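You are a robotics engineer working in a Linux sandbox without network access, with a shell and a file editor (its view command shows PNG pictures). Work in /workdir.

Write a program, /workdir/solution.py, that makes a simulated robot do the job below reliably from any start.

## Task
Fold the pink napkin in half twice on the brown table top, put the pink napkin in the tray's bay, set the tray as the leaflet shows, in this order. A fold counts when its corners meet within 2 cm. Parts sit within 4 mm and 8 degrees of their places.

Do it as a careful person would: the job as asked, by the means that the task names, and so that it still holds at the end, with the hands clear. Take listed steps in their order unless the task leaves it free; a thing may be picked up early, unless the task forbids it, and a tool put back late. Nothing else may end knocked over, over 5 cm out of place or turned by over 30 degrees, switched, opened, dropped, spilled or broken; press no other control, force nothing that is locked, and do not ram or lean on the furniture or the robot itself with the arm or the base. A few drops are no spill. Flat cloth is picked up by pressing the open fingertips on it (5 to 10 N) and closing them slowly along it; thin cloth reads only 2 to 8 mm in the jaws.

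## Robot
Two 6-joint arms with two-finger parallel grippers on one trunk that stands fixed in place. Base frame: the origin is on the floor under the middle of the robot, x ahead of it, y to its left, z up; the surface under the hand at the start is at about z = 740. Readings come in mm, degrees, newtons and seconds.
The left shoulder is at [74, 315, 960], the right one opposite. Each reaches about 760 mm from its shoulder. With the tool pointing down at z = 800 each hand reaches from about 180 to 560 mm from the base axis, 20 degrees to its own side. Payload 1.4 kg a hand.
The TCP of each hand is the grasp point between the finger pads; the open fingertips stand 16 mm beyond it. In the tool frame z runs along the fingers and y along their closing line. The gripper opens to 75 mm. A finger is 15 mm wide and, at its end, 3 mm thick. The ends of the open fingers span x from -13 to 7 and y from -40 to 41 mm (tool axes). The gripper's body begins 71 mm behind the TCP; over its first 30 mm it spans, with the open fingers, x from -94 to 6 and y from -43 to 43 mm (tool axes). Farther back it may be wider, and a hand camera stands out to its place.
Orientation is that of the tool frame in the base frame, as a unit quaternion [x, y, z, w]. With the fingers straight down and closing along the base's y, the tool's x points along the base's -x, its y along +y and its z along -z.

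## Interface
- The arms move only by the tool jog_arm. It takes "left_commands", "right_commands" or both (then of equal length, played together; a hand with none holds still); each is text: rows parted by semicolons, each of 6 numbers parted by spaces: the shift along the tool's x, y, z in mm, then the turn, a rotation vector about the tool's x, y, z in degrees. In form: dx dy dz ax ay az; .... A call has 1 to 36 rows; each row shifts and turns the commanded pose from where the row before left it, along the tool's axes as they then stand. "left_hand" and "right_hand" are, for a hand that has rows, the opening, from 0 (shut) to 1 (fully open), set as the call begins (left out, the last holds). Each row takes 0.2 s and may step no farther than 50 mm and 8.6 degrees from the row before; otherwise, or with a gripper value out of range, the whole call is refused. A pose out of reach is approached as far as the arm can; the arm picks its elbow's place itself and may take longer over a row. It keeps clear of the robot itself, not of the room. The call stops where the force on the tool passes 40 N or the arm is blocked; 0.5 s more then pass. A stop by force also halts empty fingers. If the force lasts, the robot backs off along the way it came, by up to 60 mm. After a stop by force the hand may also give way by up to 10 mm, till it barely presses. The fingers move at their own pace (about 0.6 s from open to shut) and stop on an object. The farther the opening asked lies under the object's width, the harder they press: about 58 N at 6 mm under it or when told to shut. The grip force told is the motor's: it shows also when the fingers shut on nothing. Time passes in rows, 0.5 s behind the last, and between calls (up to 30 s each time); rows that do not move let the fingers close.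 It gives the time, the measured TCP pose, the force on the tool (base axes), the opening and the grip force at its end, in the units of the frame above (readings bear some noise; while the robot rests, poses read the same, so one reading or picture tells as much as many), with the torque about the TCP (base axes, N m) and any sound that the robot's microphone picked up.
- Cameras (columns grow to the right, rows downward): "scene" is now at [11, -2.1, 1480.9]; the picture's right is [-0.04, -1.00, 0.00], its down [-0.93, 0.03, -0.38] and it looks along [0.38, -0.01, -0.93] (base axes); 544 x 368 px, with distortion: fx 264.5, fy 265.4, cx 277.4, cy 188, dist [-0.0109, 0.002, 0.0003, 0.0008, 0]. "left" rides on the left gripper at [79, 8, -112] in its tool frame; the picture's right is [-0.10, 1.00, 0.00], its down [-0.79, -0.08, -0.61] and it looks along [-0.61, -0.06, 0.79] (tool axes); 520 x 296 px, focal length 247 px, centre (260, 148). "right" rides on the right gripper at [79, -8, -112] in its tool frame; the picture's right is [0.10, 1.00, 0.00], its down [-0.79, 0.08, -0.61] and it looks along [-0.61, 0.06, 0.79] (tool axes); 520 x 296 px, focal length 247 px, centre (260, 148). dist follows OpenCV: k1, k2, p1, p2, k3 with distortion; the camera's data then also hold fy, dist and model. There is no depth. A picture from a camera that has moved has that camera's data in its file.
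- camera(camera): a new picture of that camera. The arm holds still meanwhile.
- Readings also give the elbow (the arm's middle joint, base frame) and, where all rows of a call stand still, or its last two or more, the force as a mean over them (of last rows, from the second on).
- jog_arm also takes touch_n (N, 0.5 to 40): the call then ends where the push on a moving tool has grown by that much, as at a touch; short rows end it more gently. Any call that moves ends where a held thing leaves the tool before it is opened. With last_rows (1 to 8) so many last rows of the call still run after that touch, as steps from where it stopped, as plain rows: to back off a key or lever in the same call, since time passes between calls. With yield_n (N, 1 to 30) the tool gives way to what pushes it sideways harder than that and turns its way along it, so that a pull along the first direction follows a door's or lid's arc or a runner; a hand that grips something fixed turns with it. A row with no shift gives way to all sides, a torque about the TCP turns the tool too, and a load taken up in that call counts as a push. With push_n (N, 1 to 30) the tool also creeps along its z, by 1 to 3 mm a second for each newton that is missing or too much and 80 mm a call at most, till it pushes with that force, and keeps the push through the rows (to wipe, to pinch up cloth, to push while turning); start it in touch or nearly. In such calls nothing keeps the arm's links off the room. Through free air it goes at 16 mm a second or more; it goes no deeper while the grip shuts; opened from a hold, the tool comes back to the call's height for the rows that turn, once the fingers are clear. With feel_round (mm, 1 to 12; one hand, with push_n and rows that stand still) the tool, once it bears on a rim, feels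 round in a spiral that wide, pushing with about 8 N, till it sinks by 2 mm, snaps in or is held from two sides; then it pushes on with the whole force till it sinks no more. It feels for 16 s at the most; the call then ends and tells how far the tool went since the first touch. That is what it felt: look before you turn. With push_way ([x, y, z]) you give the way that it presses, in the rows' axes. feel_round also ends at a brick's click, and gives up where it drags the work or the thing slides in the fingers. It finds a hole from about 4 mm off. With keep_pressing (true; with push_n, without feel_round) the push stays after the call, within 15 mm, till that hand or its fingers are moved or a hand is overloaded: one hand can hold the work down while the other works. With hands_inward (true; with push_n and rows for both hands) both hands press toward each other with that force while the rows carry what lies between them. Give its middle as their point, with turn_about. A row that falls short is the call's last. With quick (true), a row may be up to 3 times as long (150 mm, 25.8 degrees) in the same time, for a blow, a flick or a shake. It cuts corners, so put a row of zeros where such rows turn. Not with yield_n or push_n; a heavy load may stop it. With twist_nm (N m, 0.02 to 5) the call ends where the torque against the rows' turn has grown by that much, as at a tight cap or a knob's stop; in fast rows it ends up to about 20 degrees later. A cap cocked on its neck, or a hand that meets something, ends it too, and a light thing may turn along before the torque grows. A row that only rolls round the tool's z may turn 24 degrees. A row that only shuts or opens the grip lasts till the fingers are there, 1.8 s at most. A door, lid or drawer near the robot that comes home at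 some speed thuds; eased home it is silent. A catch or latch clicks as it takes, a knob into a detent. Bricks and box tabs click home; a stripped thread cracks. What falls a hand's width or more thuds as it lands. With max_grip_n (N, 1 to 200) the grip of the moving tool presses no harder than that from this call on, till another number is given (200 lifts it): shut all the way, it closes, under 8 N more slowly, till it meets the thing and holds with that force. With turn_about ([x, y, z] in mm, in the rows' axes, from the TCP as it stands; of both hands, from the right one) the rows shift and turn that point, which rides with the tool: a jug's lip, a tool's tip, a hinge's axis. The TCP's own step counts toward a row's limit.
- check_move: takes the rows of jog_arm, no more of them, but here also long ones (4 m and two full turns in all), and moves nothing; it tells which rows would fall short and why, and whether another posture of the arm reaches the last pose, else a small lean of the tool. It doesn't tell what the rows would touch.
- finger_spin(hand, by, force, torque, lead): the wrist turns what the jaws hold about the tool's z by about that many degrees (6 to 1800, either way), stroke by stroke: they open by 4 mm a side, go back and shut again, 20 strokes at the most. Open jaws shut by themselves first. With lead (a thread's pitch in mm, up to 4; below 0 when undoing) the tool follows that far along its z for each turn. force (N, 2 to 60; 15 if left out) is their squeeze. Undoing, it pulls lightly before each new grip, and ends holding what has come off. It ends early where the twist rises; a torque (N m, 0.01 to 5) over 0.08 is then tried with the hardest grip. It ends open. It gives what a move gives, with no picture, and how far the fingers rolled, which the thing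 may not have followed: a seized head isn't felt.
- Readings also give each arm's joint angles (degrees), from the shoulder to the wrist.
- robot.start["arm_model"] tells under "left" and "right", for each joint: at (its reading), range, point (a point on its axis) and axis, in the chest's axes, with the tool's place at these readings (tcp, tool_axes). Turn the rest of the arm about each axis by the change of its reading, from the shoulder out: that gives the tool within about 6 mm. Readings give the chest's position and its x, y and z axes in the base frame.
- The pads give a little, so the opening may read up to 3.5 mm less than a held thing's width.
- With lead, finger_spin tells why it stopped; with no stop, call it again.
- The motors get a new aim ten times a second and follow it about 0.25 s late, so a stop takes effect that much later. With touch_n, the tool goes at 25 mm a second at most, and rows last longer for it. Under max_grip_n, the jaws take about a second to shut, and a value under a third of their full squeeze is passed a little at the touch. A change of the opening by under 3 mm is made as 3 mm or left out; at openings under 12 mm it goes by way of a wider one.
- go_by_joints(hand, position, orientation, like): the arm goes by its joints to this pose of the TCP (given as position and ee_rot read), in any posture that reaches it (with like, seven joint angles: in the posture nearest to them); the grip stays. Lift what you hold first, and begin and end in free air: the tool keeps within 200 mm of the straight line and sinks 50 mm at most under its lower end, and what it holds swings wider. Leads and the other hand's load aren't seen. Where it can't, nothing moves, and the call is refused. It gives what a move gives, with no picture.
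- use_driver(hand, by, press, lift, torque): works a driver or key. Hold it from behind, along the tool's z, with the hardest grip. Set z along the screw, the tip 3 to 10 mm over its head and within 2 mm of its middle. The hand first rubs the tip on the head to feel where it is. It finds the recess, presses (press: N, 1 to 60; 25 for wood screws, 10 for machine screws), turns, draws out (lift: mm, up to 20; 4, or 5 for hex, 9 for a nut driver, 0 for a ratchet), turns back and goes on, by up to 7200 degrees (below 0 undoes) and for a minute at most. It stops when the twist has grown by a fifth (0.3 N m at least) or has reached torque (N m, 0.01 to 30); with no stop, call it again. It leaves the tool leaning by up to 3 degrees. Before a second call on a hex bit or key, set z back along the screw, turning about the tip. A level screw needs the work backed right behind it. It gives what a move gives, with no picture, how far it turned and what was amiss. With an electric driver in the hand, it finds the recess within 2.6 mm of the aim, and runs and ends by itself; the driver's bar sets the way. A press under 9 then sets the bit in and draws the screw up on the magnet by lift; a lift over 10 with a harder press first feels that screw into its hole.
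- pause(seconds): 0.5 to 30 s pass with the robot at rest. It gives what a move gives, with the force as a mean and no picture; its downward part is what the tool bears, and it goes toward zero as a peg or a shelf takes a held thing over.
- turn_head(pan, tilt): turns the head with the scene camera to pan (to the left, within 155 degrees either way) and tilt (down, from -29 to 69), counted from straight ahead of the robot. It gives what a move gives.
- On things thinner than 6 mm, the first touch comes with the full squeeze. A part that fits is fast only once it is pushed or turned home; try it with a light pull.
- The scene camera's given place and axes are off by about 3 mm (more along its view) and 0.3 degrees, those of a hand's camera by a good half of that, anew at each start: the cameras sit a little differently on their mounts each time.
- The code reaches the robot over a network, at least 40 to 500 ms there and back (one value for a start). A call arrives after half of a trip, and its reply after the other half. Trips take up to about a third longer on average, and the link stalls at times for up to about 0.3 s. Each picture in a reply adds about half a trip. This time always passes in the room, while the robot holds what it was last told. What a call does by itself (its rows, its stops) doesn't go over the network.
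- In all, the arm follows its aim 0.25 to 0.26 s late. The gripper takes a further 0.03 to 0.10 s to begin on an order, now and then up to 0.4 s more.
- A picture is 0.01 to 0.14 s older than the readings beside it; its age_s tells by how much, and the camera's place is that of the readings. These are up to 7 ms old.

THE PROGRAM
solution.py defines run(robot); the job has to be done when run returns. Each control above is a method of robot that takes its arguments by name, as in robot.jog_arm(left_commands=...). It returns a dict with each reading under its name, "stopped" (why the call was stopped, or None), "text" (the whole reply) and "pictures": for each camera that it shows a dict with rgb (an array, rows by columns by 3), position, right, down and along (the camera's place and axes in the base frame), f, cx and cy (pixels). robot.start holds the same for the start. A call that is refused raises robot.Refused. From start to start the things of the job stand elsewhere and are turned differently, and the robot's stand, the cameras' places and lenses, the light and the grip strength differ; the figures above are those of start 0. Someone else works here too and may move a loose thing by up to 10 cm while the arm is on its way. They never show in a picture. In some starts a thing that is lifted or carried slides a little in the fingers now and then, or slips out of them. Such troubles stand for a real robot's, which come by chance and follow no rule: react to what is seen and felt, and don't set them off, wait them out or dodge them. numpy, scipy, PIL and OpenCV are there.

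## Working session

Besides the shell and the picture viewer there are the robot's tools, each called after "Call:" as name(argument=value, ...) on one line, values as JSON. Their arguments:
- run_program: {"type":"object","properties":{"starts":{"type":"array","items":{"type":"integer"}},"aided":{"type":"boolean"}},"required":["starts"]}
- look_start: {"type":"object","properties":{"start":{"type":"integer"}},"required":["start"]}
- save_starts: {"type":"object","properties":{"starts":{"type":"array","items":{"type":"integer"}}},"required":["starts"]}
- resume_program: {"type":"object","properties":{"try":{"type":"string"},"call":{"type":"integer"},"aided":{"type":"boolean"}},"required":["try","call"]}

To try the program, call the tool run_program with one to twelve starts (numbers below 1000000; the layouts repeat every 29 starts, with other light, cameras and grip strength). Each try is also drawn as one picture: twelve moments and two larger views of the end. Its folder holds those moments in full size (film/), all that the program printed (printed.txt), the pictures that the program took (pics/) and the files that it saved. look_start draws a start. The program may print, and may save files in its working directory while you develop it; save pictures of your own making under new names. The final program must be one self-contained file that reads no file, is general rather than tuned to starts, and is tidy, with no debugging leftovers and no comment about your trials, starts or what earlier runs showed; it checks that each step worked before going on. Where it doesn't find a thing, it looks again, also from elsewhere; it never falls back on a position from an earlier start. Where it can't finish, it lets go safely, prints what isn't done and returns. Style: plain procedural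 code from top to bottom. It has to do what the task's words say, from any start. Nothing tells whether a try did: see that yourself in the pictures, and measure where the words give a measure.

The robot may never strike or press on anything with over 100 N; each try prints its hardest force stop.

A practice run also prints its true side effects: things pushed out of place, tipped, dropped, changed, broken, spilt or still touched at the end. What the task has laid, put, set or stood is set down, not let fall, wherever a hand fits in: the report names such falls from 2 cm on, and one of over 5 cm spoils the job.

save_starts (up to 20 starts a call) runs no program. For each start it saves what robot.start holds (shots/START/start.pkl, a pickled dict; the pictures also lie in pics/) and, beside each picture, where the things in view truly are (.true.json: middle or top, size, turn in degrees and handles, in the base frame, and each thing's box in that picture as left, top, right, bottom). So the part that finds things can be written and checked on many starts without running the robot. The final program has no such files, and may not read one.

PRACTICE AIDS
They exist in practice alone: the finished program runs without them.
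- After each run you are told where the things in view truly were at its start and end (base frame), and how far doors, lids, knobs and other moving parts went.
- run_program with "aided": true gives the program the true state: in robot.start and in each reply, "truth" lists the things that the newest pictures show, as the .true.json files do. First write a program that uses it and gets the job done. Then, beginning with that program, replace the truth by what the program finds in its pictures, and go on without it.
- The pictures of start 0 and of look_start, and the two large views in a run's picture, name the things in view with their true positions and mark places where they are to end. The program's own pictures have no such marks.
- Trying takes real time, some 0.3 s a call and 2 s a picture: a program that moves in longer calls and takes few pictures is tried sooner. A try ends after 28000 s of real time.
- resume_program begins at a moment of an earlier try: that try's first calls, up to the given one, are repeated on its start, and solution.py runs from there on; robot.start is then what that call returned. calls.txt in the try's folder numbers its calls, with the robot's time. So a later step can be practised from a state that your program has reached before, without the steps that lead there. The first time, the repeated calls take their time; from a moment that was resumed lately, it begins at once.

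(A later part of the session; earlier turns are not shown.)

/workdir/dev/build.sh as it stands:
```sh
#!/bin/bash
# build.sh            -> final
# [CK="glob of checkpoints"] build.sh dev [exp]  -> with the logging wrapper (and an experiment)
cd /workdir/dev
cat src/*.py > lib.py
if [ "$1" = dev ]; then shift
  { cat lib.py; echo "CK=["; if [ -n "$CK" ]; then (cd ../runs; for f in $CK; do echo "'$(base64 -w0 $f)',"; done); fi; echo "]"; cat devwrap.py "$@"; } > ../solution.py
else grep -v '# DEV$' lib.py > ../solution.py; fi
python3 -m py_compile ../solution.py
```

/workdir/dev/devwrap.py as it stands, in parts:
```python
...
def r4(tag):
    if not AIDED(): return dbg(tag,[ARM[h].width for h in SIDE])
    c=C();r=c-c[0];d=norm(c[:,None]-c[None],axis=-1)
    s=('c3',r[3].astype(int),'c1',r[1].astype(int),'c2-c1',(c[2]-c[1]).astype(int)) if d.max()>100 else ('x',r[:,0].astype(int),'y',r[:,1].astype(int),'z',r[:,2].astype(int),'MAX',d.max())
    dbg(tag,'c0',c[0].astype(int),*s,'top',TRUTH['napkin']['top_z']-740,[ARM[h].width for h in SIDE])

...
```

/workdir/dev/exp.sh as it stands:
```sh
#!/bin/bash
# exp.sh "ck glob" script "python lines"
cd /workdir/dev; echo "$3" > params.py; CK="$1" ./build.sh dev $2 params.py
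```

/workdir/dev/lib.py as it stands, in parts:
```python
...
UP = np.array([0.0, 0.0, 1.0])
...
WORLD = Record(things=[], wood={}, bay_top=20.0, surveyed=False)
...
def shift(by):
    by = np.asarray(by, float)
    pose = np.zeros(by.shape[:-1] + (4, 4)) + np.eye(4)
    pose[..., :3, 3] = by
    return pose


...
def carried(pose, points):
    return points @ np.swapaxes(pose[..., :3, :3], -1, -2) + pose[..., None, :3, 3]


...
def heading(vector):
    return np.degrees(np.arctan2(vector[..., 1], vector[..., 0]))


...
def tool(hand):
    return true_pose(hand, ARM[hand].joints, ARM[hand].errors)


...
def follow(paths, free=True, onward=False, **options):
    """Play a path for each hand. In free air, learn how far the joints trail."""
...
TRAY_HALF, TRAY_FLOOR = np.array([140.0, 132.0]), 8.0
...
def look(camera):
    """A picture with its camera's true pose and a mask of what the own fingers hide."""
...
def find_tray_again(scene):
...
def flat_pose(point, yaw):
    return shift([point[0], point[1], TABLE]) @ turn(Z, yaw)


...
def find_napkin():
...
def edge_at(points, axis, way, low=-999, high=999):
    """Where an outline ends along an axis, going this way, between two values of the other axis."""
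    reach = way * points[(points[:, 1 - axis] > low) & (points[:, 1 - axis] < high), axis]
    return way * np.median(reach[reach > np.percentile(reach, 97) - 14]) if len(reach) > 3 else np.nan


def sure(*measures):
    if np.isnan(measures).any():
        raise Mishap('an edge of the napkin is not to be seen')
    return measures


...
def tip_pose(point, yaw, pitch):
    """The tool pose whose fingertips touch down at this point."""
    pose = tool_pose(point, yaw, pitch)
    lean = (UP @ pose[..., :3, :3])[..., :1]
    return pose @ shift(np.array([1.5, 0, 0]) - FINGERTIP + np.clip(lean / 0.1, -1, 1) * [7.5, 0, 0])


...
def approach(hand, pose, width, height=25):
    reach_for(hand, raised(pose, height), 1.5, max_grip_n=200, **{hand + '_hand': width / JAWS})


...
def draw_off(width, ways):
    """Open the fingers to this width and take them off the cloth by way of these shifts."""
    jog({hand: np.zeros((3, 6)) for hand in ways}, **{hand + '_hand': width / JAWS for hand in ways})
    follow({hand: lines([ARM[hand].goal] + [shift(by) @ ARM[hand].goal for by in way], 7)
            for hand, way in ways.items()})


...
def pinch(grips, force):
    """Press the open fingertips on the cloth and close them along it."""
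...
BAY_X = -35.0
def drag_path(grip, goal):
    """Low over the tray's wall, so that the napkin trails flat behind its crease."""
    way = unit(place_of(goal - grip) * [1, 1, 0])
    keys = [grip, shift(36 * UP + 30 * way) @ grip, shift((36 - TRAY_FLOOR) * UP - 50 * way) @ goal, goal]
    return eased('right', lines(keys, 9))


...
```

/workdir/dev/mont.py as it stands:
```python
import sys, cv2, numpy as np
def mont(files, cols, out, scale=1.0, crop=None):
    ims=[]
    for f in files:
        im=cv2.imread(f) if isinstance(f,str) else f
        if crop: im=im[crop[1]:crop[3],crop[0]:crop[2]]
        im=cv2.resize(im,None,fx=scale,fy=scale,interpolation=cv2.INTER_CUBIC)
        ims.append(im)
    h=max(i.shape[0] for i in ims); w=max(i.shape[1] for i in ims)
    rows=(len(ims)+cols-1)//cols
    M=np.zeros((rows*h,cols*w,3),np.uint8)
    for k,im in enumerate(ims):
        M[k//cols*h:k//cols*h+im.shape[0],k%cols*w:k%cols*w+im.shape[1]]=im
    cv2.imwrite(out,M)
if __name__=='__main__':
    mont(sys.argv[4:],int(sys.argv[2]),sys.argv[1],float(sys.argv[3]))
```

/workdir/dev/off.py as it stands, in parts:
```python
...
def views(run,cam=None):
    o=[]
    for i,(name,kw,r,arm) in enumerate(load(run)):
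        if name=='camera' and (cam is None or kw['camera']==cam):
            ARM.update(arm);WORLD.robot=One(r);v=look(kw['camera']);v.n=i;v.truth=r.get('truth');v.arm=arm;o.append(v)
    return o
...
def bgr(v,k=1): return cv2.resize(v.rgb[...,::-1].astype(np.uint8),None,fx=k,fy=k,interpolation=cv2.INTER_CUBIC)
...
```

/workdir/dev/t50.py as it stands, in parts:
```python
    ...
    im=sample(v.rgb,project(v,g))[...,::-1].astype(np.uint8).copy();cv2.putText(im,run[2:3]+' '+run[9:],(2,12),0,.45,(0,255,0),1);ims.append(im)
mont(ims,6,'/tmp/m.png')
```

Call:
resume_program(try="070_start180", call=149, aided=true)

```text
start 180: the program ran to its end; ended at 445 s after 40 calls; force stops 0; side effects: none; picture: runs/071_start180/film.png
truly, at the start (base frame, mm): pink napkin middle [566.0, 45.0, 740.0], its own corners [[401.0, 214.0, 741.0], [400.0, -109.0, 741.0], [722.0, -116.0, 744.0], [724.0, 206.0, 741.0]], 100% lying open; brown table top top [690.0, 50.0, 740.0], turned -90.0 degrees; tray's bay top [465.0, -275.0, 748.0], turned -90.0 degrees; toasting flute middle [682.0, 405.0, 799.0], turned 106.0 degrees; copper bottle sleeve middle [443.0, 311.0, 762.0], turned 62.0 degrees; slim vase middle [442.0, 495.0, 782.0], turned -53.0 degrees; toasting flute middle [606.0, 280.0, 799.0], turned 132.0 degrees; small sparkling wine bottle middle [528.0, 261.0, 832.0], turned -83.0 degrees; silk rose middle [589.0, 500.0, 749.0], turned -17.0 degrees; oak toast tray middle [500.0, -275.0, 754.0], turned -90.0 degrees; rose block middle [510.0, 435.0, 761.0], turned -90.0 degrees
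truly, at the end (base frame, mm): pink napkin middle [465.0, -221.0, 754.0], its own corners [[551.0, -145.0, 767.0], [529.0, -149.0, 764.0], [549.0, -185.0, 750.0], [550.0, -150.0, 754.0]], 28% lying open; brown table top top [690.0, 50.0, 740.0], turned -90.0 degrees; tray's bay top [465.0, -275.0, 748.0], turned -90.0 degrees; toasting flute middle [682.0, 405.0, 799.0], turned 106.0 degrees; copper bottle sleeve middle [443.0, 311.0, 762.0], turned 62.0 degrees; slim vase middle [442.0, 495.0, 782.0], turned -53.0 degrees; toasting flute middle [606.0, 280.0, 799.0], turned 132.0 degrees; small sparkling wine bottle middle [380.0, 409.0, 832.0], turned -63.0 degrees; silk rose middle [589.0, 500.0, 749.0], turned -17.0 degrees; oak toast tray middle [500.0, -275.0, 754.0], turned -90.0 degrees; rose block middle [510.0, 435.0, 761.0], turned -90.0 degrees; leaflet middle [893.0, -36.0, 873.0], turned -108.0 degrees
```

```bash
cd /workdir/dev; cut -c1-150 ../runs/071_start180/dbg.txt; cat > t52.py <<'E'
from off import *
run=sys.argv[1];k=float(sys.argv[2]) if len(sys.argv)>2 else 1.3
ims=[]
for v in views(run):
    if v.camera!='scene':
        im=bgr(v,k);cv2.putText(im,f'{v.camera} {v.n}',(5,15),0,.5,(0,255,0),1);ims.append(im)
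mont(ims,2,'/tmp/m.png')
E
python3 t52.py 071_start180
```

```text
#155 t384 quarter [448.7 -52.2 740. ] 170.4 156.2
#162 t399 still 111 0.2
#166 t408   slide [ 0.5  2.1 -0. ] [-1.3 -1.3  0.8]
#168 t408 pre [448.3   0.8 763.2] [-1.3 -1.3  0.8] goal [447.2 -12.2 744.7]
#172 t417 clamped c0 [514 108 742] x [  0 -12  -8   1] y [ 0 -6 -3 -8] z [ 0  1  1 -1] MAX 13.5 top 35.0 [0.0, 2.0]
#172 t417   again 2.0
#175 t422   slide [-1.4  2.4 -1.7] [-0.1 -1.2  1.2]
#176 t423   slide [-1.3 -0.1 -1.8] [-0.5 -1.   1.1]
#178 t423 pre [450.1  13.3 765.3] [-0.5 -1.   1.1] goal [447.2  -2.2 744.7]
#182 t427 clamped c0 [514 108 742] x [  0 -11  -8   1] y [ 0 -6 -3 -8] z [ 0  1  1 -1] MAX 12.6 top 36.0 [0.0, 1.7]
#182 t427 scooped c0 [514 108 742] x [  0 -11  -8   1] y [ 0 -6 -3 -8] z [ 0  1  1 -1] MAX 12.6 top 36.0 [0.0, 1.7]
#186 t439 there c0 [ 551 -145  767] x [  0 -22  -2  -1] y [  0  -4 -40  -5] z [  0  -3 -17 -12] MAX 43.5 top 50.0 [0.0, 1.7]
#188 t445 CHECKPOINT 4
#188 t445 NAP4 c0 [ 551 -145  767] x [  0 -22  -2  -1] y [  0  -4 -40  -5] z [  0  -3 -17 -13] MAX 43.5 top 49.0 [0.0, 15.7]
```

View /tmp/m.png

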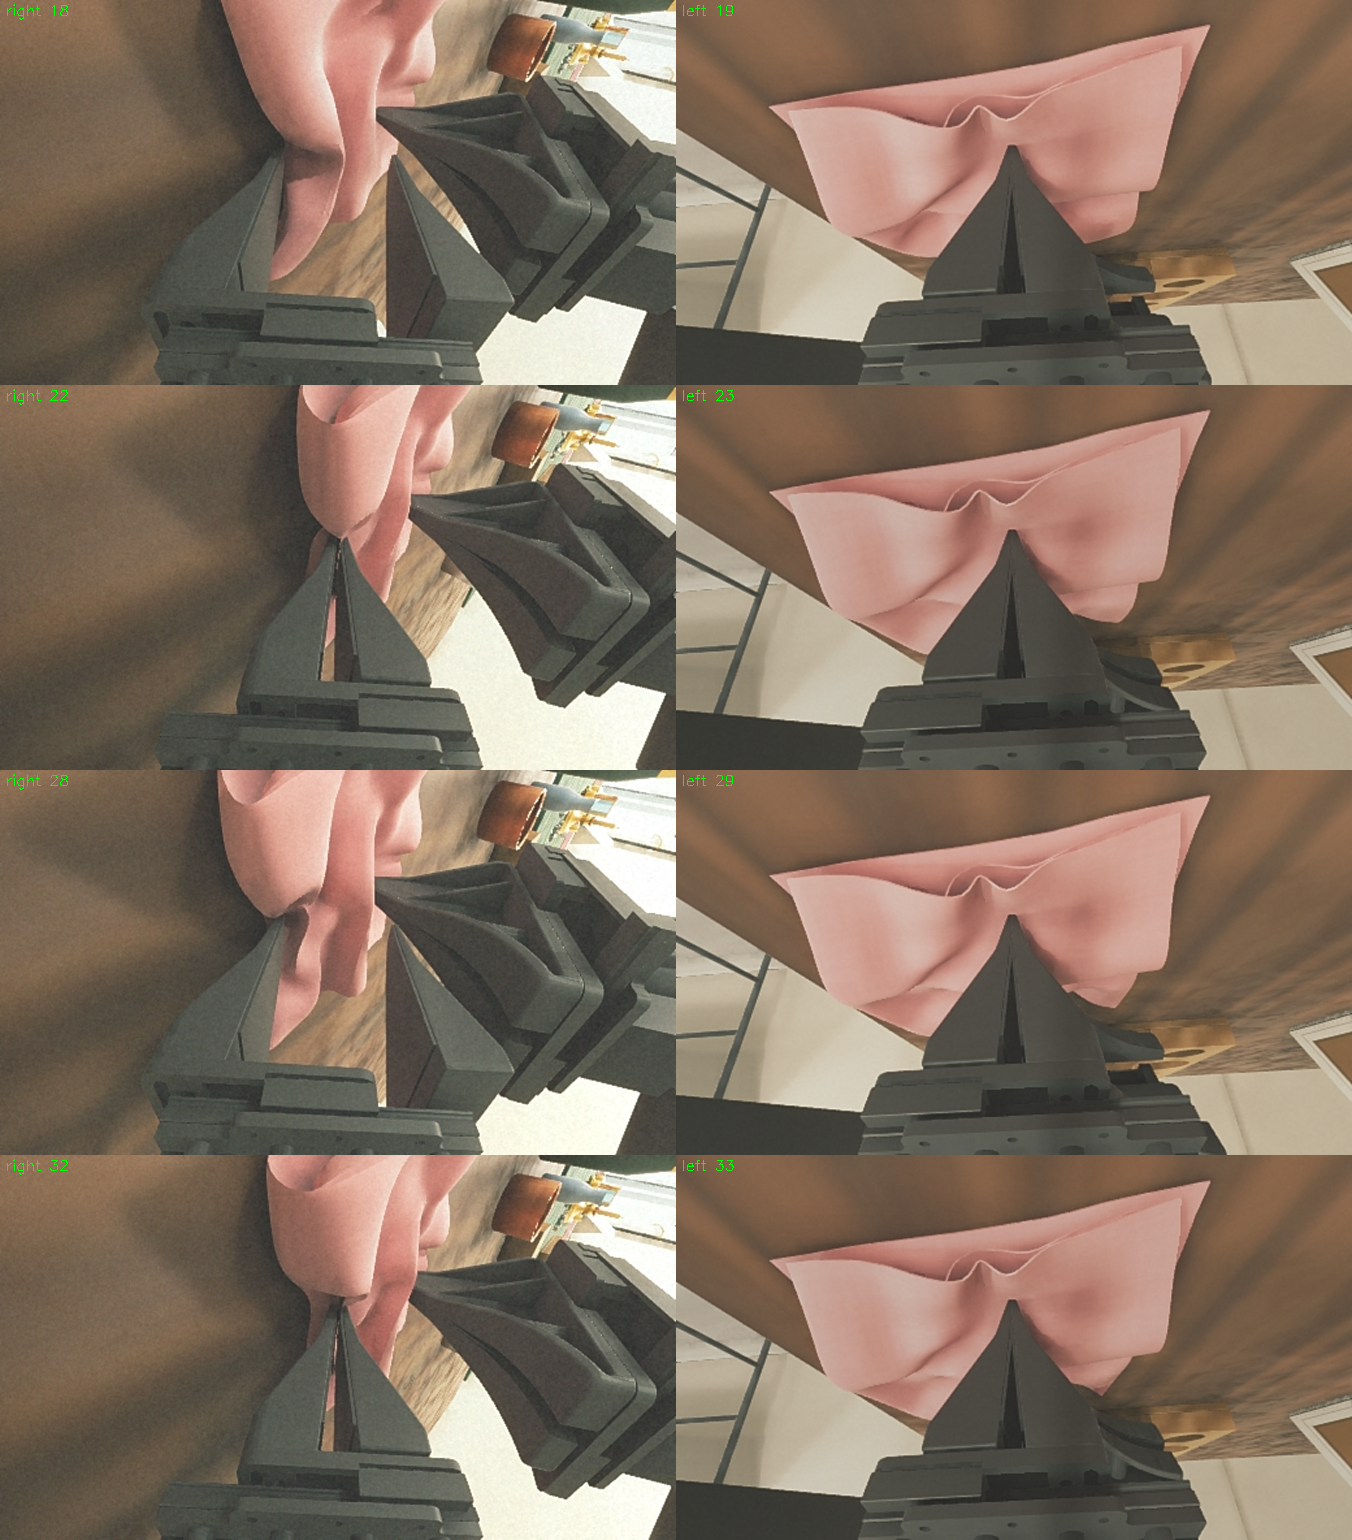

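```bash
cd /workdir/dev; grep -l -i "bay\|quarter" x*.py old_40_napkin.py src_06*/40* ; ls -t x*.py | head -40 | tr '\n' ' '; for f in $(grep -l -i "bay\|quarter" x*.py); do echo "## $f"; grep -n -i -A12 "def .*\(bay\|transfer\|quarter\)" $f | cut -c1-170 | head -24; done | head -120
```

```text
x25.py
x6.py
src_065/40_napkin.py
src_066/40_napkin.py
src_068/40_napkin.py
src_069/40_napkin.py
x40.py x33.py x32.py x30.py x31.py x27.py x25.py x26.py x23h.py x24.py x22h.py x21.py x21h.py x20.py x19.py x18.py x17.py x16h.py x16.py x15.py x14.py x13.py x12.py x11.py x10h.py x10.py x9.py x8.py x6.py x7.py x3.py x5.py x4.py x2.py x1.py ## x25.py
## x6.py
25:def quarter(xs):
26-    for _ in range(3):
27-        m,ahead,aside=axes_of(seen());long=max(ahead,aside,key=norm);a=(heading(long)+90)%180-90
28-        to=np.array([xs,WORLD.tray[1,3]+132+150,m[2]])
29-        if abs(a)<10 and abs(m[0]-xs)<25: return
30-        h='right' if m[1]<0 else 'left';b=bearing(h,m)
31-        p=[p for p in range(0,41,5) if min(leeway(h,tip_pose(q,b+y,p)) for y in (-a/2,a/2) for q in (m,to))>8][0];dbg('turn',h,a,'pitch',p)
32-        slide(h,tip_pose(m,b+a/2,p),tip_pose(to,b-a/2,p))
33-def body(robot):
34-    restore()
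35-    xs=WORLD.table_front+180
36-    fold(seen(),55,xs);checkpoint('fold1')
37-    quarter(xs);checkpoint('turned')
```

```bash
cd /workdir/dev; cat x25.py | cut -c1-200; sed -n 1,24p x6.py | cut -c1-200; grep -n -A14 "def slide" old_40_napkin.py | cut -c1-170; grep -l "NAP4\|there c0" ../runs/0[0-6]*/dbg.txt | sed 's/.*runs.//;s/.dbg.txt//' | tr '\n' ' '
```

```text
YN,LN,ENTER,LIFT,NLEFT,NFAR,TILT,ARC,YEND,ROLL,PULL,NSHORT,FSHORT,SWEEP,DRAGH,TAUT,FLIPOFF=-20,40,55,42,12,10,30,0.85,-12,-75,75,4,6,15,36,40,12
def body(robot):
    if START<0: prologue(robot,False)
    else: restore()
    truth_world();WORLD.table_front=WORLD.tray[0,3]-180
    if START<1: turn_napkin_over();checkpoint('flip')
    if START<2: first_fold();checkpoint('fold1')
    if STOP<3: return look('scene')
    if START<3: WORLD.strip=take_strip_end();checkpoint('held')
    if START<4: second_fold(WORLD.strip);checkpoint('fold2')
    put_napkin_in_bay();look('scene')

def seen():
    C=corners_of(on_plane(*(lambda v:(v,napkin_edge(v)))(look('scene')),TABLE+2));dbg('seen',C[:,:2].round().tolist());C[:,2]=TABLE+1;return C
def approach(G,w):
    for h,g in G.items():
        open_to(h,w)
        if not travel(h,raised(g,28),within=2): raise GiveUp('no way')
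def lens(): c=np.array(TRUTH['napkin']['own_corners']);return np.array([norm(c[k]-c[k-1]) for k in (1,3,0,2)]).round()
def fold(C,w,x,force=7):
    K=plan_fold(C,w,x)
    if K is None: raise GiveUp("no plan")
    G={h:k[0] for h,k in K.items()};approach(G,w);pinch(G,force);dbg('lens near far left right',lens());lift_off(G,12)
    for h in G: look(h)
    if min(ARM[h].width for h in G)<.8: raise GiveUp('pinch')
    out=2*unit(place_of(G['left']-G['right']));K={h:shift(SIDE[h]*out)@k for h,k in K.items()}
    follow({h:np.concatenate([line(tool(h),k[1],count=14),line(k[1],k[2],count=10)]) for h,k in K.items()});nap('hang');look('left')
    follow({h:line(k[2],k[3],count=24) for h,k in K.items()})
    jog({h:np.zeros((3,6)) for h in G},**{h+'_hand':16/JAWS for h in G})
    follow({h:np.concatenate([line(k[3],k[4],count=6),line(k[4],k[5],count=4)]) for h,k in K.items()})
    for h in G: park(h)
    gaps('folded')
def slide(h,a,b,w=75,force=7):
    approach({h:a},w);press_down({h:a},force)
    follow({h:raised(line(a,b,12),-2)},free=False);lift_off([h]);park(h);gaps('slid')
055_start12 055_start20 055_start21 055_start7 066_start116 066_start119 066_start121 066_start130 066_start131 066_start135 066_start138 066_start142 068_start145 068_start146 068_start150 068_start152 068_start155 068_start159 068_start164 068_start167 068_start171 068_start173 069_start0 069_start12 069_start146 069_start148 069_start150 069_start155 069_start160 069_start164 069_start18 069_start2 069_start20 069_start4 
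```

```bash
cd /workdir/dev; cat > x41.py <<'E'
def put_napkin_in_bay():
    outline = find_napkin()
    find_tray_again(look('scene'))
    frame = flat_pose(outline.mean(0), heading(WORLD.tray[:3, 0]))
    local = carried(inv(frame), outline)
    near, far = (edge_at(local, X, way) for way in (-1, 1))
    crease = frame @ shift(sure((near + far) / 2, edge_at(local, Y, -1, near + 50, far - 50), 0))
    r4('before')
    grip = crease @ tip_pose([0, DEPTH, 3], YAW, 0)
    approach('right', grip, PW, 35)
    pinch({'right': grip}, FORCE)
    look('right')
    goal = WORLD.tray @ shift([BAY_X, -85, TRAY_FLOOR + 6]) @ inv(crease) @ grip
    follow({'right': drag_path(tool('right'), goal)})
    r4('there')
    draw_off(PW, {'right': (12 * UP, 60 * UP)})
    look('right')
    WORLD.bay_top = 36.0
E
./exp.sh "070_*/ck_3.pkl" x41.py "START=3;STOP=4;DEPTH,YAW,PW,FORCE=32,90,50,8"
```

```text
(no output)
```

Call:
resume_program(try="070_start180", call=149, aided=true)

```text
start 180: the program ran to its end; ended at 421 s after 24 calls; force stops 0; side effects: none; picture: runs/072_start180/film.png
truly, at the start (base frame, mm): pink napkin middle [566.0, 45.0, 740.0], its own corners [[401.0, 214.0, 741.0], [400.0, -109.0, 741.0], [722.0, -116.0, 744.0], [724.0, 206.0, 741.0]], 100% lying open; brown table top top [690.0, 50.0, 740.0], turned -90.0 degrees; tray's bay top [465.0, -275.0, 748.0], turned -90.0 degrees; toasting flute middle [682.0, 405.0, 799.0], turned 106.0 degrees; copper bottle sleeve middle [443.0, 311.0, 762.0], turned 62.0 degrees; slim vase middle [442.0, 495.0, 782.0], turned -53.0 degrees; toasting flute middle [606.0, 280.0, 799.0], turned 132.0 degrees; small sparkling wine bottle middle [528.0, 261.0, 832.0], turned -83.0 degrees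; silk rose middle [589.0, 500.0, 749.0], turned -17.0 degrees; oak toast tray middle [500.0, -275.0, 754.0], turned -90.0 degrees; rose block middle [510.0, 435.0, 761.0], turned -90.0 degrees
truly, at the end (base frame, mm): pink napkin middle [456.0, -266.0, 753.0], its own corners [[525.0, -177.0, 749.0], [518.0, -189.0, 751.0], [552.0, -247.0, 749.0], [525.0, -185.0, 749.0]], 28% lying open; brown table top top [690.0, 50.0, 740.0], turned -90.0 degrees; tray's bay top [465.0, -275.0, 748.0], turned -90.0 degrees; toasting flute middle [682.0, 405.0, 799.0], turned 106.0 degrees; copper bottle sleeve middle [443.0, 311.0, 762.0], turned 62.0 degrees; slim vase middle [442.0, 495.0, 782.0], turned -53.0 degrees; toasting flute middle [606.0, 280.0, 799.0], turned 132.0 degrees; small sparkling wine bottle middle [380.0, 409.0, 832.0], turned -63.0 degrees; silk rose middle [589.0, 500.0, 749.0], turned -17.0 degrees; oak toast tray middle [500.0, -275.0, 754.0], turned -90.0 degrees; rose block middle [510.0, 435.0, 761.0], turned -90.0 degrees
```

```bash
cd /workdir/dev; cut -c1-150 ../runs/072*/dbg.txt; python3 t52.py 072_start180
```

```text
#155 t384 before c0 [514 108 741] x [  0 -12  -7   1] y [ 0 -6 -5 -8] z [0 2 2 0] MAX 13.6 top 27.0 [13.9, 24.1]
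#166 t406 pinched c0 [515 105 741] x [  0 -10  -2   0] y [  0  -8 -14  -9] z [0 2 2 0] MAX 14.3 top 42.0 [13.9, 8.5]
#169 t416 there c0 [ 525 -176  749] x [ 0 -7 28  0] y [  0 -12 -71  -9] z [0 2 0 0] MAX 76.3 top 43.0 [13.9, 8.5]
#172 t420 CHECKPOINT 4
#172 t420 NAP4 c0 [ 525 -177  749] x [ 0 -7 27  0] y [  0 -12 -70  -8] z [0 2 0 0] MAX 75.0 top 42.0 [13.9, 50.4]
```

View /tmp/m.png

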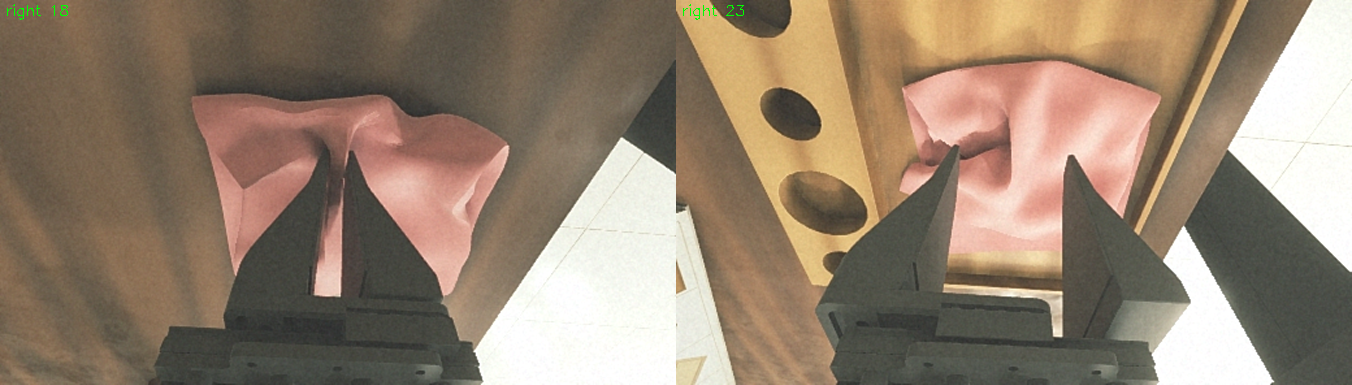

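```bash
cd /workdir/dev; ./exp.sh "070_*/ck_3.pkl" x41.py "START=3;STOP=4;DEPTH,YAW,PW,FORCE=20,0,56,7"
```

```text
(no output)
```

Call:
resume_program(try="070_start180", call=149, aided=true)

```text
start 180: the program ran to its end; ended at 419 s after 24 calls; force stops 0; side effects: none; picture: runs/073_start180/film.png
truly, at the start (base frame, mm): pink napkin middle [566.0, 45.0, 740.0], its own corners [[401.0, 214.0, 741.0], [400.0, -109.0, 741.0], [722.0, -116.0, 744.0], [724.0, 206.0, 741.0]], 100% lying open; brown table top top [690.0, 50.0, 740.0], turned -90.0 degrees; tray's bay top [465.0, -275.0, 748.0], turned -90.0 degrees; toasting flute middle [682.0, 405.0, 799.0], turned 106.0 degrees; copper bottle sleeve middle [443.0, 311.0, 762.0], turned 62.0 degrees; slim vase middle [442.0, 495.0, 782.0], turned -53.0 degrees; toasting flute middle [606.0, 280.0, 799.0], turned 132.0 degrees; small sparkling wine bottle middle [528.0, 261.0, 832.0], turned -83.0 degrees; silk rose middle [589.0, 500.0, 749.0], turned -17.0 degrees; oak toast tray middle [500.0, -275.0, 754.0], turned -90.0 degrees; rose block middle [510.0, 435.0, 761.0], turned -90.0 degrees
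truly, at the end (base frame, mm): pink napkin middle [460.0, -286.0, 753.0], its own corners [[543.0, -211.0, 750.0], [534.0, -227.0, 751.0], [537.0, -225.0, 752.0], [540.0, -215.0, 749.0]], 25% lying open; brown table top top [690.0, 50.0, 740.0], turned -90.0 degrees; tray's bay top [465.0, -275.0, 748.0], turned -90.0 degrees; toasting flute middle [682.0, 405.0, 799.0], turned 106.0 degrees; copper bottle sleeve middle [443.0, 311.0, 762.0], turned 62.0 degrees; slim vase middle [442.0, 495.0, 782.0], turned -53.0 degrees; toasting flute middle [606.0, 280.0, 799.0], turned 132.0 degrees; small sparkling wine bottle middle [380.0, 409.0, 832.0], turned -63.0 degrees; silk rose middle [589.0, 500.0, 749.0], turned -17.0 degrees; oak toast tray middle [500.0, -275.0, 754.0], turned -90.0 degrees; rose block middle [510.0, 435.0, 761.0], turned -90.0 degrees
```

```bash
cd /workdir/dev; cut -c1-150 ../runs/073*/dbg.txt; python3 t52.py 073_start180; nproc; uptime
```

```text
#155 t384 before c0 [514 108 741] x [  0 -12  -7   1] y [ 0 -6 -5 -8] z [0 2 2 0] MAX 13.6 top 27.0 [13.9, 24.1]
#166 t405 pinched c0 [520  92 741] x [  0 -11  -8  -1] y [  0 -10 -11  -9] z [0 2 2 0] MAX 15.0 top 39.0 [13.9, 2.3]
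#169 t414 there c0 [ 544 -214  750] x [  0 -10  -7  -3] y [  0 -16 -15  -4] z [ 0  1  2 -1] MAX 18.9 top 47.0 [13.9, 2.3]
#172 t419 CHECKPOINT 4
#172 t419 NAP4 c0 [ 543 -211  750] x [ 0 -9 -6 -3] y [  0 -16 -14  -4] z [ 0  1  2 -1] MAX 18.4 top 38.0 [13.9, 56.3]
2
 20:28:10 up 13:21,  0 users,  load average: 0.06, 0.06, 0.20
```

View /tmp/m.png

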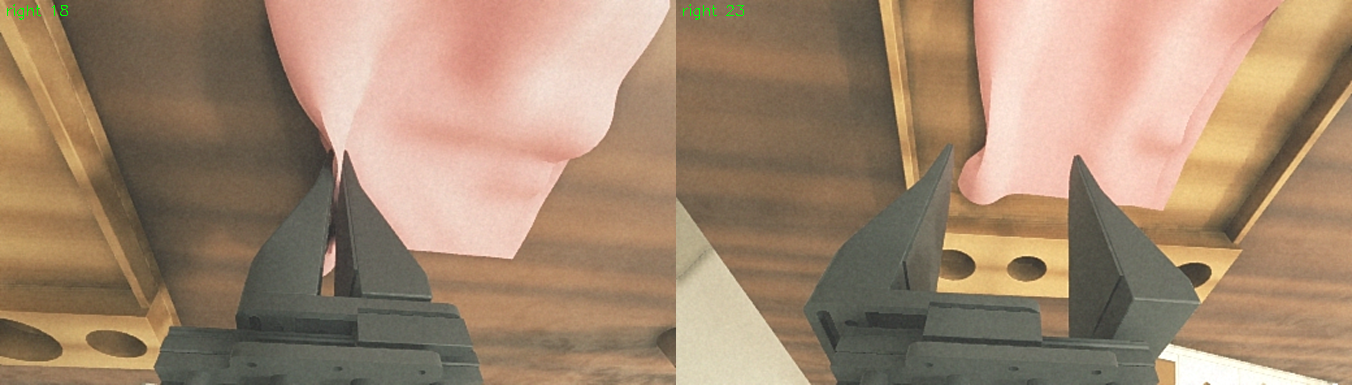

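```bash
cd /workdir/runs; for s in 183 197; do echo == $s; grep -v -E "slide|lags|still|cal |fittings" 070_start$s/dbg.txt | sed -n '/CHECKPOINT 0/,$p' | cut -c1-170 | awk 'NR<=34'; done
```

```text
== 183
#46 t116 CHECKPOINT 0
#49 t124 plan left rose h67 p83 w29 393,70 to 573,338 room 15
#51 t132 confirm 0.62 [ 6.  -9.7 -0.1]
#58 t143 gripped 4.4 of 5.4
#64 t156   load 0.42 6 [ 0.8  2.  -3.8] tilt [-29.3  58.8]
#74 t171 left rose 0.71 2,1,0 true -3,1,0 t83
#78 t177 line [362.6 -88.5  -0.9] 317.6
#78 t177 lay [545.  -91.3   0. ] [-6  0] 0 -301.0
#90 t207 pinched c0 [335  72 741] c3 [279  -7   0] c1 [  -7 -321    0] c2-c1 [283 -10   1] top 27.0 [2.1, 2.1]
#92 t216 hang c0 [243  67 975] c3 [  -3   -9 -224] c1 [   5 -315   -2] c2-c1 [  16   -6 -223] top 281.0 [2.1, 2.1]
#93 t223 laid c0 [515  67 741] c3 [-223   -4    0] c1 [  -5 -321    1] c2-c1 [-220   -6   -1] top 25.0 [2.1, 2.3]
#95 t227 CHECKPOINT 1
#95 t227 NAP1 c0 [511  67 741] c3 [-220   -4    0] c1 [  -3 -319    1] c2-c1 [-218   -8   -1] top 16.0 [16.2, 16.4]
#101 t241 line [ 455.7 -100.5    0.2] 318.8 depth 270.2
#101 t241 lay [379.9 -84.7   0.2] [0 0] 30 220.0
#115 t274 pinched c0 [491  66 742] c3 [-179   -4   -1] c1 [   6 -320    0] c2-c1 [-184   -7   -1] top 27.0 [2.3, 2.3]
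#116 t279 hang c0 [604  82 776] c3 [-4 -6 -6] c1 [  16 -316   -3] c2-c1 [-31 -11  -4] top 186.0 [2.3, 2.3]
#117 t287 laid c0 [525  80 746] c3 [ 0 -3 -5] c1 [  -1 -318   -4] c2-c1 [-1 -8  1] top 22.0 [2.3, 2.3]
#119 t291 CHECKPOINT 2
#119 t291 NAP2 c0 [525  80 746] c3 [ 0 -3 -5] c1 [  -1 -318   -4] c2-c1 [-1 -8  1] top 15.0 [16.4, 16.4]
#124 t305 strip [ 372.4 -243.2    0. ] corner [158.2  -1.2] [154.7   2.2   0. ] 322.3 c [152 323 151   5 150  -2 152 320]
#135 t326 MISHAP the fingers have missed the napkin
#143 t340 strip [ 386.3 -246.8    2.5] corner [145.9  -3.1] [144.8  -3.3   0. ] 322.2 c [151 321 142   3 139  -5 152 317]
#153 t360 MISHAP the fingers have missed the napkin
#160 t375 survey lost bo 0.47/0.48 sl 0.71/0.70 va 0.61/0.61 fl 0.72/0.71 fl 0.43/0.45 ro 0.36/0.36
#198 t460 7 bl 69/0 1 | bo 62/32 4 | sl 63/31 7 | va 70/38 5 | fl 88/27 1 | fl 72/36 !!9 | ro_ 52/37 3
#199 t460 strip [ 400.2 -248.1    4.5] corner [143.4  -2.2] [141.2  -3.9   0. ] 319.4 c [147 320 138   4 135  -4 148 316]
#208 t507 MISHAP the fingers have missed the napkin
#216 t523 strip [ 401.2 -247.5    6. ] corner [147.6  -4. ] [145.5  -5.1   0. ] 317.4 c [153 319 141   1 139  -6 153 315]
#216 t523 MISHAP the left hand finds no way
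#218 t527 survey lost bo 0.50/0.49 sl 0.71/0.71 va 0.61/0.61 fl 0.72/0.72 fl 0.47/0.46 ro 0.35/0.35
#256 t614 7 bl 69/0 1 | bo 62/33 4 | sl 63/31 7 | va 70/38 5 | fl 88/23 1 | fl 72/36 8 | ro_ 51/39 3
#257 t614 strip [ 401.2 -247.4    6. ] corner [147.2  -4. ] [145.5  -5.1   0. ] 317.4 c [153 319 141   1 139  -6 153 315]
#257 t614 MISHAP the left hand finds no way
== 197
#46 t134 CHECKPOINT 0
#49 t141 plan left vase h43 p15 w56 251,105 to 423,428 room 9
#49 t141 MISHAP the left hand finds no way
#52 t150 plan left vase h43 p15 w56 251,105 to 423,428 room 9
#52 t150 MISHAP the left hand finds no way
#54 t158 survey lost bo 0.56/0.57 sl 0.70/0.71 va 0.55/0.55 fl 0.76/0.77 fl 0.76/0.76 ro 0.57/0.57
#86 t257 7 bl 77/0 3 | bo 58/36 3 | sl 55/43 1 | va 67/55 0 | fl 89/43 2 | fl 87/39 1 | ro_ 63/47 1
#87 t257 plan left vase h43 p15 w56 253,105 to 424,428 room 10
#87 t257 MISHAP the left hand finds no way
#90 t295 plan left vase h43 p15 w56 253,105 to 424,428 room 10
#90 t295 MISHAP the left hand finds no way
#92 t304 survey lost bo 0.56/0.56 sl 0.69/0.69 va 0.55/0.54 fl 0.75/0.75 fl 0.76/0.76 ro 0.58/0.58
#124 t401 7 bl 77/0 3 | bo 58/35 3 | sl 53/45 1 | va 66/54 1 | fl 90/40 2 | fl 87/38 1 | ro_ 62/47 1
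#125 t401 plan left vase h43 p15 w56 252,105 to 423,428 room 12
#125 t401 MISHAP the left hand finds no way
#128 t440 plan left vase h43 p15 w56 252,105 to 423,428 room 12
#128 t440 MISHAP the left hand finds no way
#130 t450 survey lost bo 0.56/0.56 sl 0.69/0.69 va 0.55/0.55 fl 0.75/0.75 fl 0.77/0.77 ro 0.58/0.58
#162 t549 7 bl 77/0 3 | bo 59/36 3 | sl 54/44 1 | va 66/58 1 | fl 90/39 2 | fl 88/37 1 | ro_ 64/48 1
#163 t549 plan left vase h43 p15 w56 252,105 to 424,428 room 11
#163 t549 MISHAP the left hand finds no way
#166 t588 plan left vase h43 p15 w56 252,105 to 424,428 room 11
#166 t588 MISHAP the left hand finds no way
```

```bash
cd /workdir/runs; for s in 188 195 196; do echo == $s; grep -E " (line|lay|pinched|hang|laid|NAP1|NAP2|strip|crease|corner|SHORT|MISHAP) " 070_start$s/dbg.txt | cut -c1-150 | awk 'NR<=22'; done; for s in 180 190; do grep -B3 -m1 "finds no way" 070_start$s/dbg.txt | cut -c1-150; done
```

```text
== 188
#80 t165 line [413.  -88.4  -1. ] 321.3
#80 t165 lay [589.  -91.5   0. ] [-14   0] 30 -301.0
#94 t200 pinched c0 [390  71 741] c3 [279 -12   0] c1 [ -13 -320    0] c2-c1 [284 -15   1] top 23.0 [1.4, 2.2]
#96 t209 hang c0 [279  69 970] c3 [  31  -11 -230] c1 [  21 -318    3] c2-c1 [  26  -13 -221] top 277.0 [1.4, 2.2]
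#97 t217 laid c0 [563  71 741] c3 [-207   -3    0] c1 [   1 -321    1] c2-c1 [-215   -5   -1] top 27.0 [1.4, 2.2]
#99 t221 NAP1 c0 [564  65 741] c3 [-208    3    0] c1 [   2 -319    1] c2-c1 [-218   -1   -1] top 25.0 [16.5, 16.2]
#105 t236 line [515.  -98.9  -0.7] 321.1 depth 268.0
#107 t236 line [515.  -99.   -0.7] 321.3 depth 268.0
#166 t347 line [515.  -99.   -0.7] 321.3 depth 268.0
#166 t347 lay [380.3 -73.4  -0.7] [0 0] 30 220.0
#177 t378 pinched c0 [545  63 744] c3 [-155   11   -3] c1 [   9 -317   -2] c2-c1 [-187    5   -1] top 41.0 [2.2, 2.2]
#178 t383 hang c0 [613  79 759] c3 [-5  6 30] c1 [   1 -318   18] c2-c1 [-35   6  -5] top 188.0 [2.4, 2.2]
#179 t391 laid c0 [540  81 741] c3 [-33  11   0] c1 [ -24 -319    2] c2-c1 [-1  7 -2] top 22.0 [2.2, 2.2]
#181 t395 NAP2 c0 [540  81 741] c3 [-33  11   0] c1 [ -24 -319    2] c2-c1 [-1  7 -2] top 16.0 [16.2, 16.2]
#186 t409 strip [ 366.  -227.9   -2.7] corner [158.1  -1.6] [155.1  -3.8   0. ] 320.4 c [159 316 150  -2 148   3 125 326]
#196 t428 crease c0 [538  83 741] c3 [-34  10   0] c1 [  -9 -318    2] c2-c1 [-2  7 -2] top 21.0 [1.6, 16.2]
#204 t450 corner c0 [535  80 741] c3 [-34  10   0] c1 [  -7 -305   33] c2-c1 [ 0  6 -9] top 34.0 [1.6, 1.9]
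#250 t557 MISHAP the sleeve is not where it was
== 195
#50 t133 line [418.   -4.3  -1.6] 318.0
#50 t133 lay [588.9  -9.2   0. ] [0 0] 0 -301.0
#61 t166 pinched c0 [395 161 741] c3 [279 -11   0] c1 [ -10 -322    0] c2-c1 [282 -12   2] top 27.0 [2.2, 1.8]
#63 t175 hang c0 [312 152 970] c3 [   6   -6 -226] c1 [ -14 -314    1] c2-c1 [  23  -14 -222] top 279.0 [2.2, 1.8]
#64 t183 laid c0 [554 155 741] c3 [-226  -26    0] c1 [   6 -321    1] c2-c1 [-205  -27   -1] top 27.0 [2.2, 1.8]
#66 t188 NAP1 c0 [546 154 741] c3 [-218  -25    0] c1 [  19 -321    1] c2-c1 [-210  -26   -1] top 17.0 [16.2, 15.8]
#72 t202 line [502.4 -23.9   5.6] 319.5 depth 269.6
#72 t202 lay [418.   -8.1   5.6] [0 0] 30 220.0
#85 t237 pinched c0 [525 152 741] c3 [-177  -22    0] c1 [  30 -320    1] c2-c1 [-178  -24   -1] top 24.0 [2.2, 2.0]
#86 t243 hang c0 [630 184 775] c3 [-15  -6  -2] c1 [  38 -316    3] c2-c1 [-29 -11  -8] top 187.0 [2.2, 2.0]
#87 t251 laid c0 [546 176 742] c3 [ 1 -4 -1] c1 [  33 -315    0] c2-c1 [ -1 -10   1] top 22.0 [2.2, 2.0]
#89 t256 NAP2 c0 [546 176 742] c3 [ 1 -4 -1] c1 [  33 -315    0] c2-c1 [ -1 -10   1] top 15.0 [16.2, 15.8]
#94 t269 strip [ 424.7 -165.9    5.8] corner [157.9  -0.3] [156.5  -1.8   0. ] 322.4 c [155 327 156  11 154   1 156 323]
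#104 t290 crease c0 [545 176 742] c3 [ 2 -4 -1] c1 [  35 -316    0] c2-c1 [ -3 -10   0] top 25.0 [2.0, 15.8]
#113 t315 corner c0 [542 171 742] c3 [ 2 -5 -1] c1 [  33 -302   32] c2-c1 [-5 -7  3] top 37.0 [2.0, 2.0]
#114 t318 SHORT ['left hand out of reach, approached as far as the arm can: row 8 (row 8: the arm would meet the other arm; short by 5.0 mm and 0.0 de
#114 t318 SHORT ['left hand out of reach, approached as far as the arm can: row 8 (row 8: the arm would meet the other arm; short by 5.0 mm and 0.0 de
#117 t327 SHORT ['right hand out of reach, approached as far as the arm can: row 3 (row 3: the arm is stretched; short by 6.0 mm and 0.0 degrees)']
#118 t328 SHORT ['right hand out of reach, approached as far as the arm can: row 3 (row 3: the arm is stretched; short by 6.0 mm and 0.0 degrees)']
== 196
#64 t151 MISHAP the left hand finds no way
#123 t252 line [408.9 103.2  -0.3] 314.4
#123 t252 lay [593.  102.3  -0.3] [0 0] 0 -301.0
#140 t289 pinched c0 [385 269 741] c3 [276  -5   0] c1 [  -2 -321    0] c2-c1 [280  -8   1] top 28.0 [2.3, 1.9]
#142 t298 hang c0 [317 265 974] c3 [   5  -10 -224] c1 [ -16 -313   -6] c2-c1 [  15   -8 -222] top 279.0 [2.3, 1.9]
#143 t305 laid c0 [565 266 741] c3 [-222  -21    0] c1 [   2 -321    1] c2-c1 [-205  -21   -1] top 34.0 [2.3, 1.9]
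#145 t309 NAP1 c0 [565 265 741] c3 [-222  -20    0] c1 [  -2 -317    1] c2-c1 [-202  -24   -1] top 15.0 [16.3, 15.8]
#151 t324 line [511.5  89.4   4.3] 318.5 depth 270.9
#151 t324 lay [379.2  95.5   4.3] [ 0 10] 30 220.0
#166 t359 pinched c0 [544 264 741] c3 [-183  -34    0] c1 [  13 -318    1] c2-c1 [-144  -35   -1] top 25.0 [2.3, 2.3]
#167 t365 hang c0 [595 280 776] c3 [ -8 -16  -8] c1 [  37 -314    8] c2-c1 [-27 -23   8] top 195.0 [2.3, 2.3]
#168 t372 laid c0 [514 271 742] c3 [  1 -10  -1] c1 [  19 -317   -1] c2-c1 [-13 -16   3] top 27.0 [2.3, 2.3]
#170 t377 NAP2 c0 [514 271 741] c3 [  1 -10   0] c1 [  19 -316    0] c2-c1 [-13 -17   3] top 15.0 [16.3, 16.3]
#175 t391 strip [378.9 -68.1   3.4] corner [155.   -0.7] [151.2   5.7   0. ] 324.4 c [155 330 155  13 141  -2 155 320]
#186 t416 crease c0 [508 267 741] c3 [  1 -10   0] c1 [  18 -318    1] c2-c1 [ -7 -13   0] top 20.0 [3.2, 16.3]
#196 t442 corner c0 [507 267 741] c3 [  1 -10   0] c1 [  11 -305   22] c2-c1 [17 -3  6] top 29.0 [2.2, 2.0]
#479 t1013   lags [ 0.4 -0.2  1.2  3.6  5.8]
#484 t1020 left rose 0.75 0,-1,0 true -4,0,0 t83
#487 t1026 plan right rose h106 p55 w54 367,52 to 604,-311 room 17
#487 t1026 MISHAP the right hand finds no way
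#485 t967   lags [-1.7  0.6  2.9]
#490 t973 left rose 0.70 4,-2,0 true -7,0,0 t83
#493 t980 plan right rose h106 p55 w54 378,-2 to 608,-363 room 17
#493 t980 MISHAP the right hand finds no way
```

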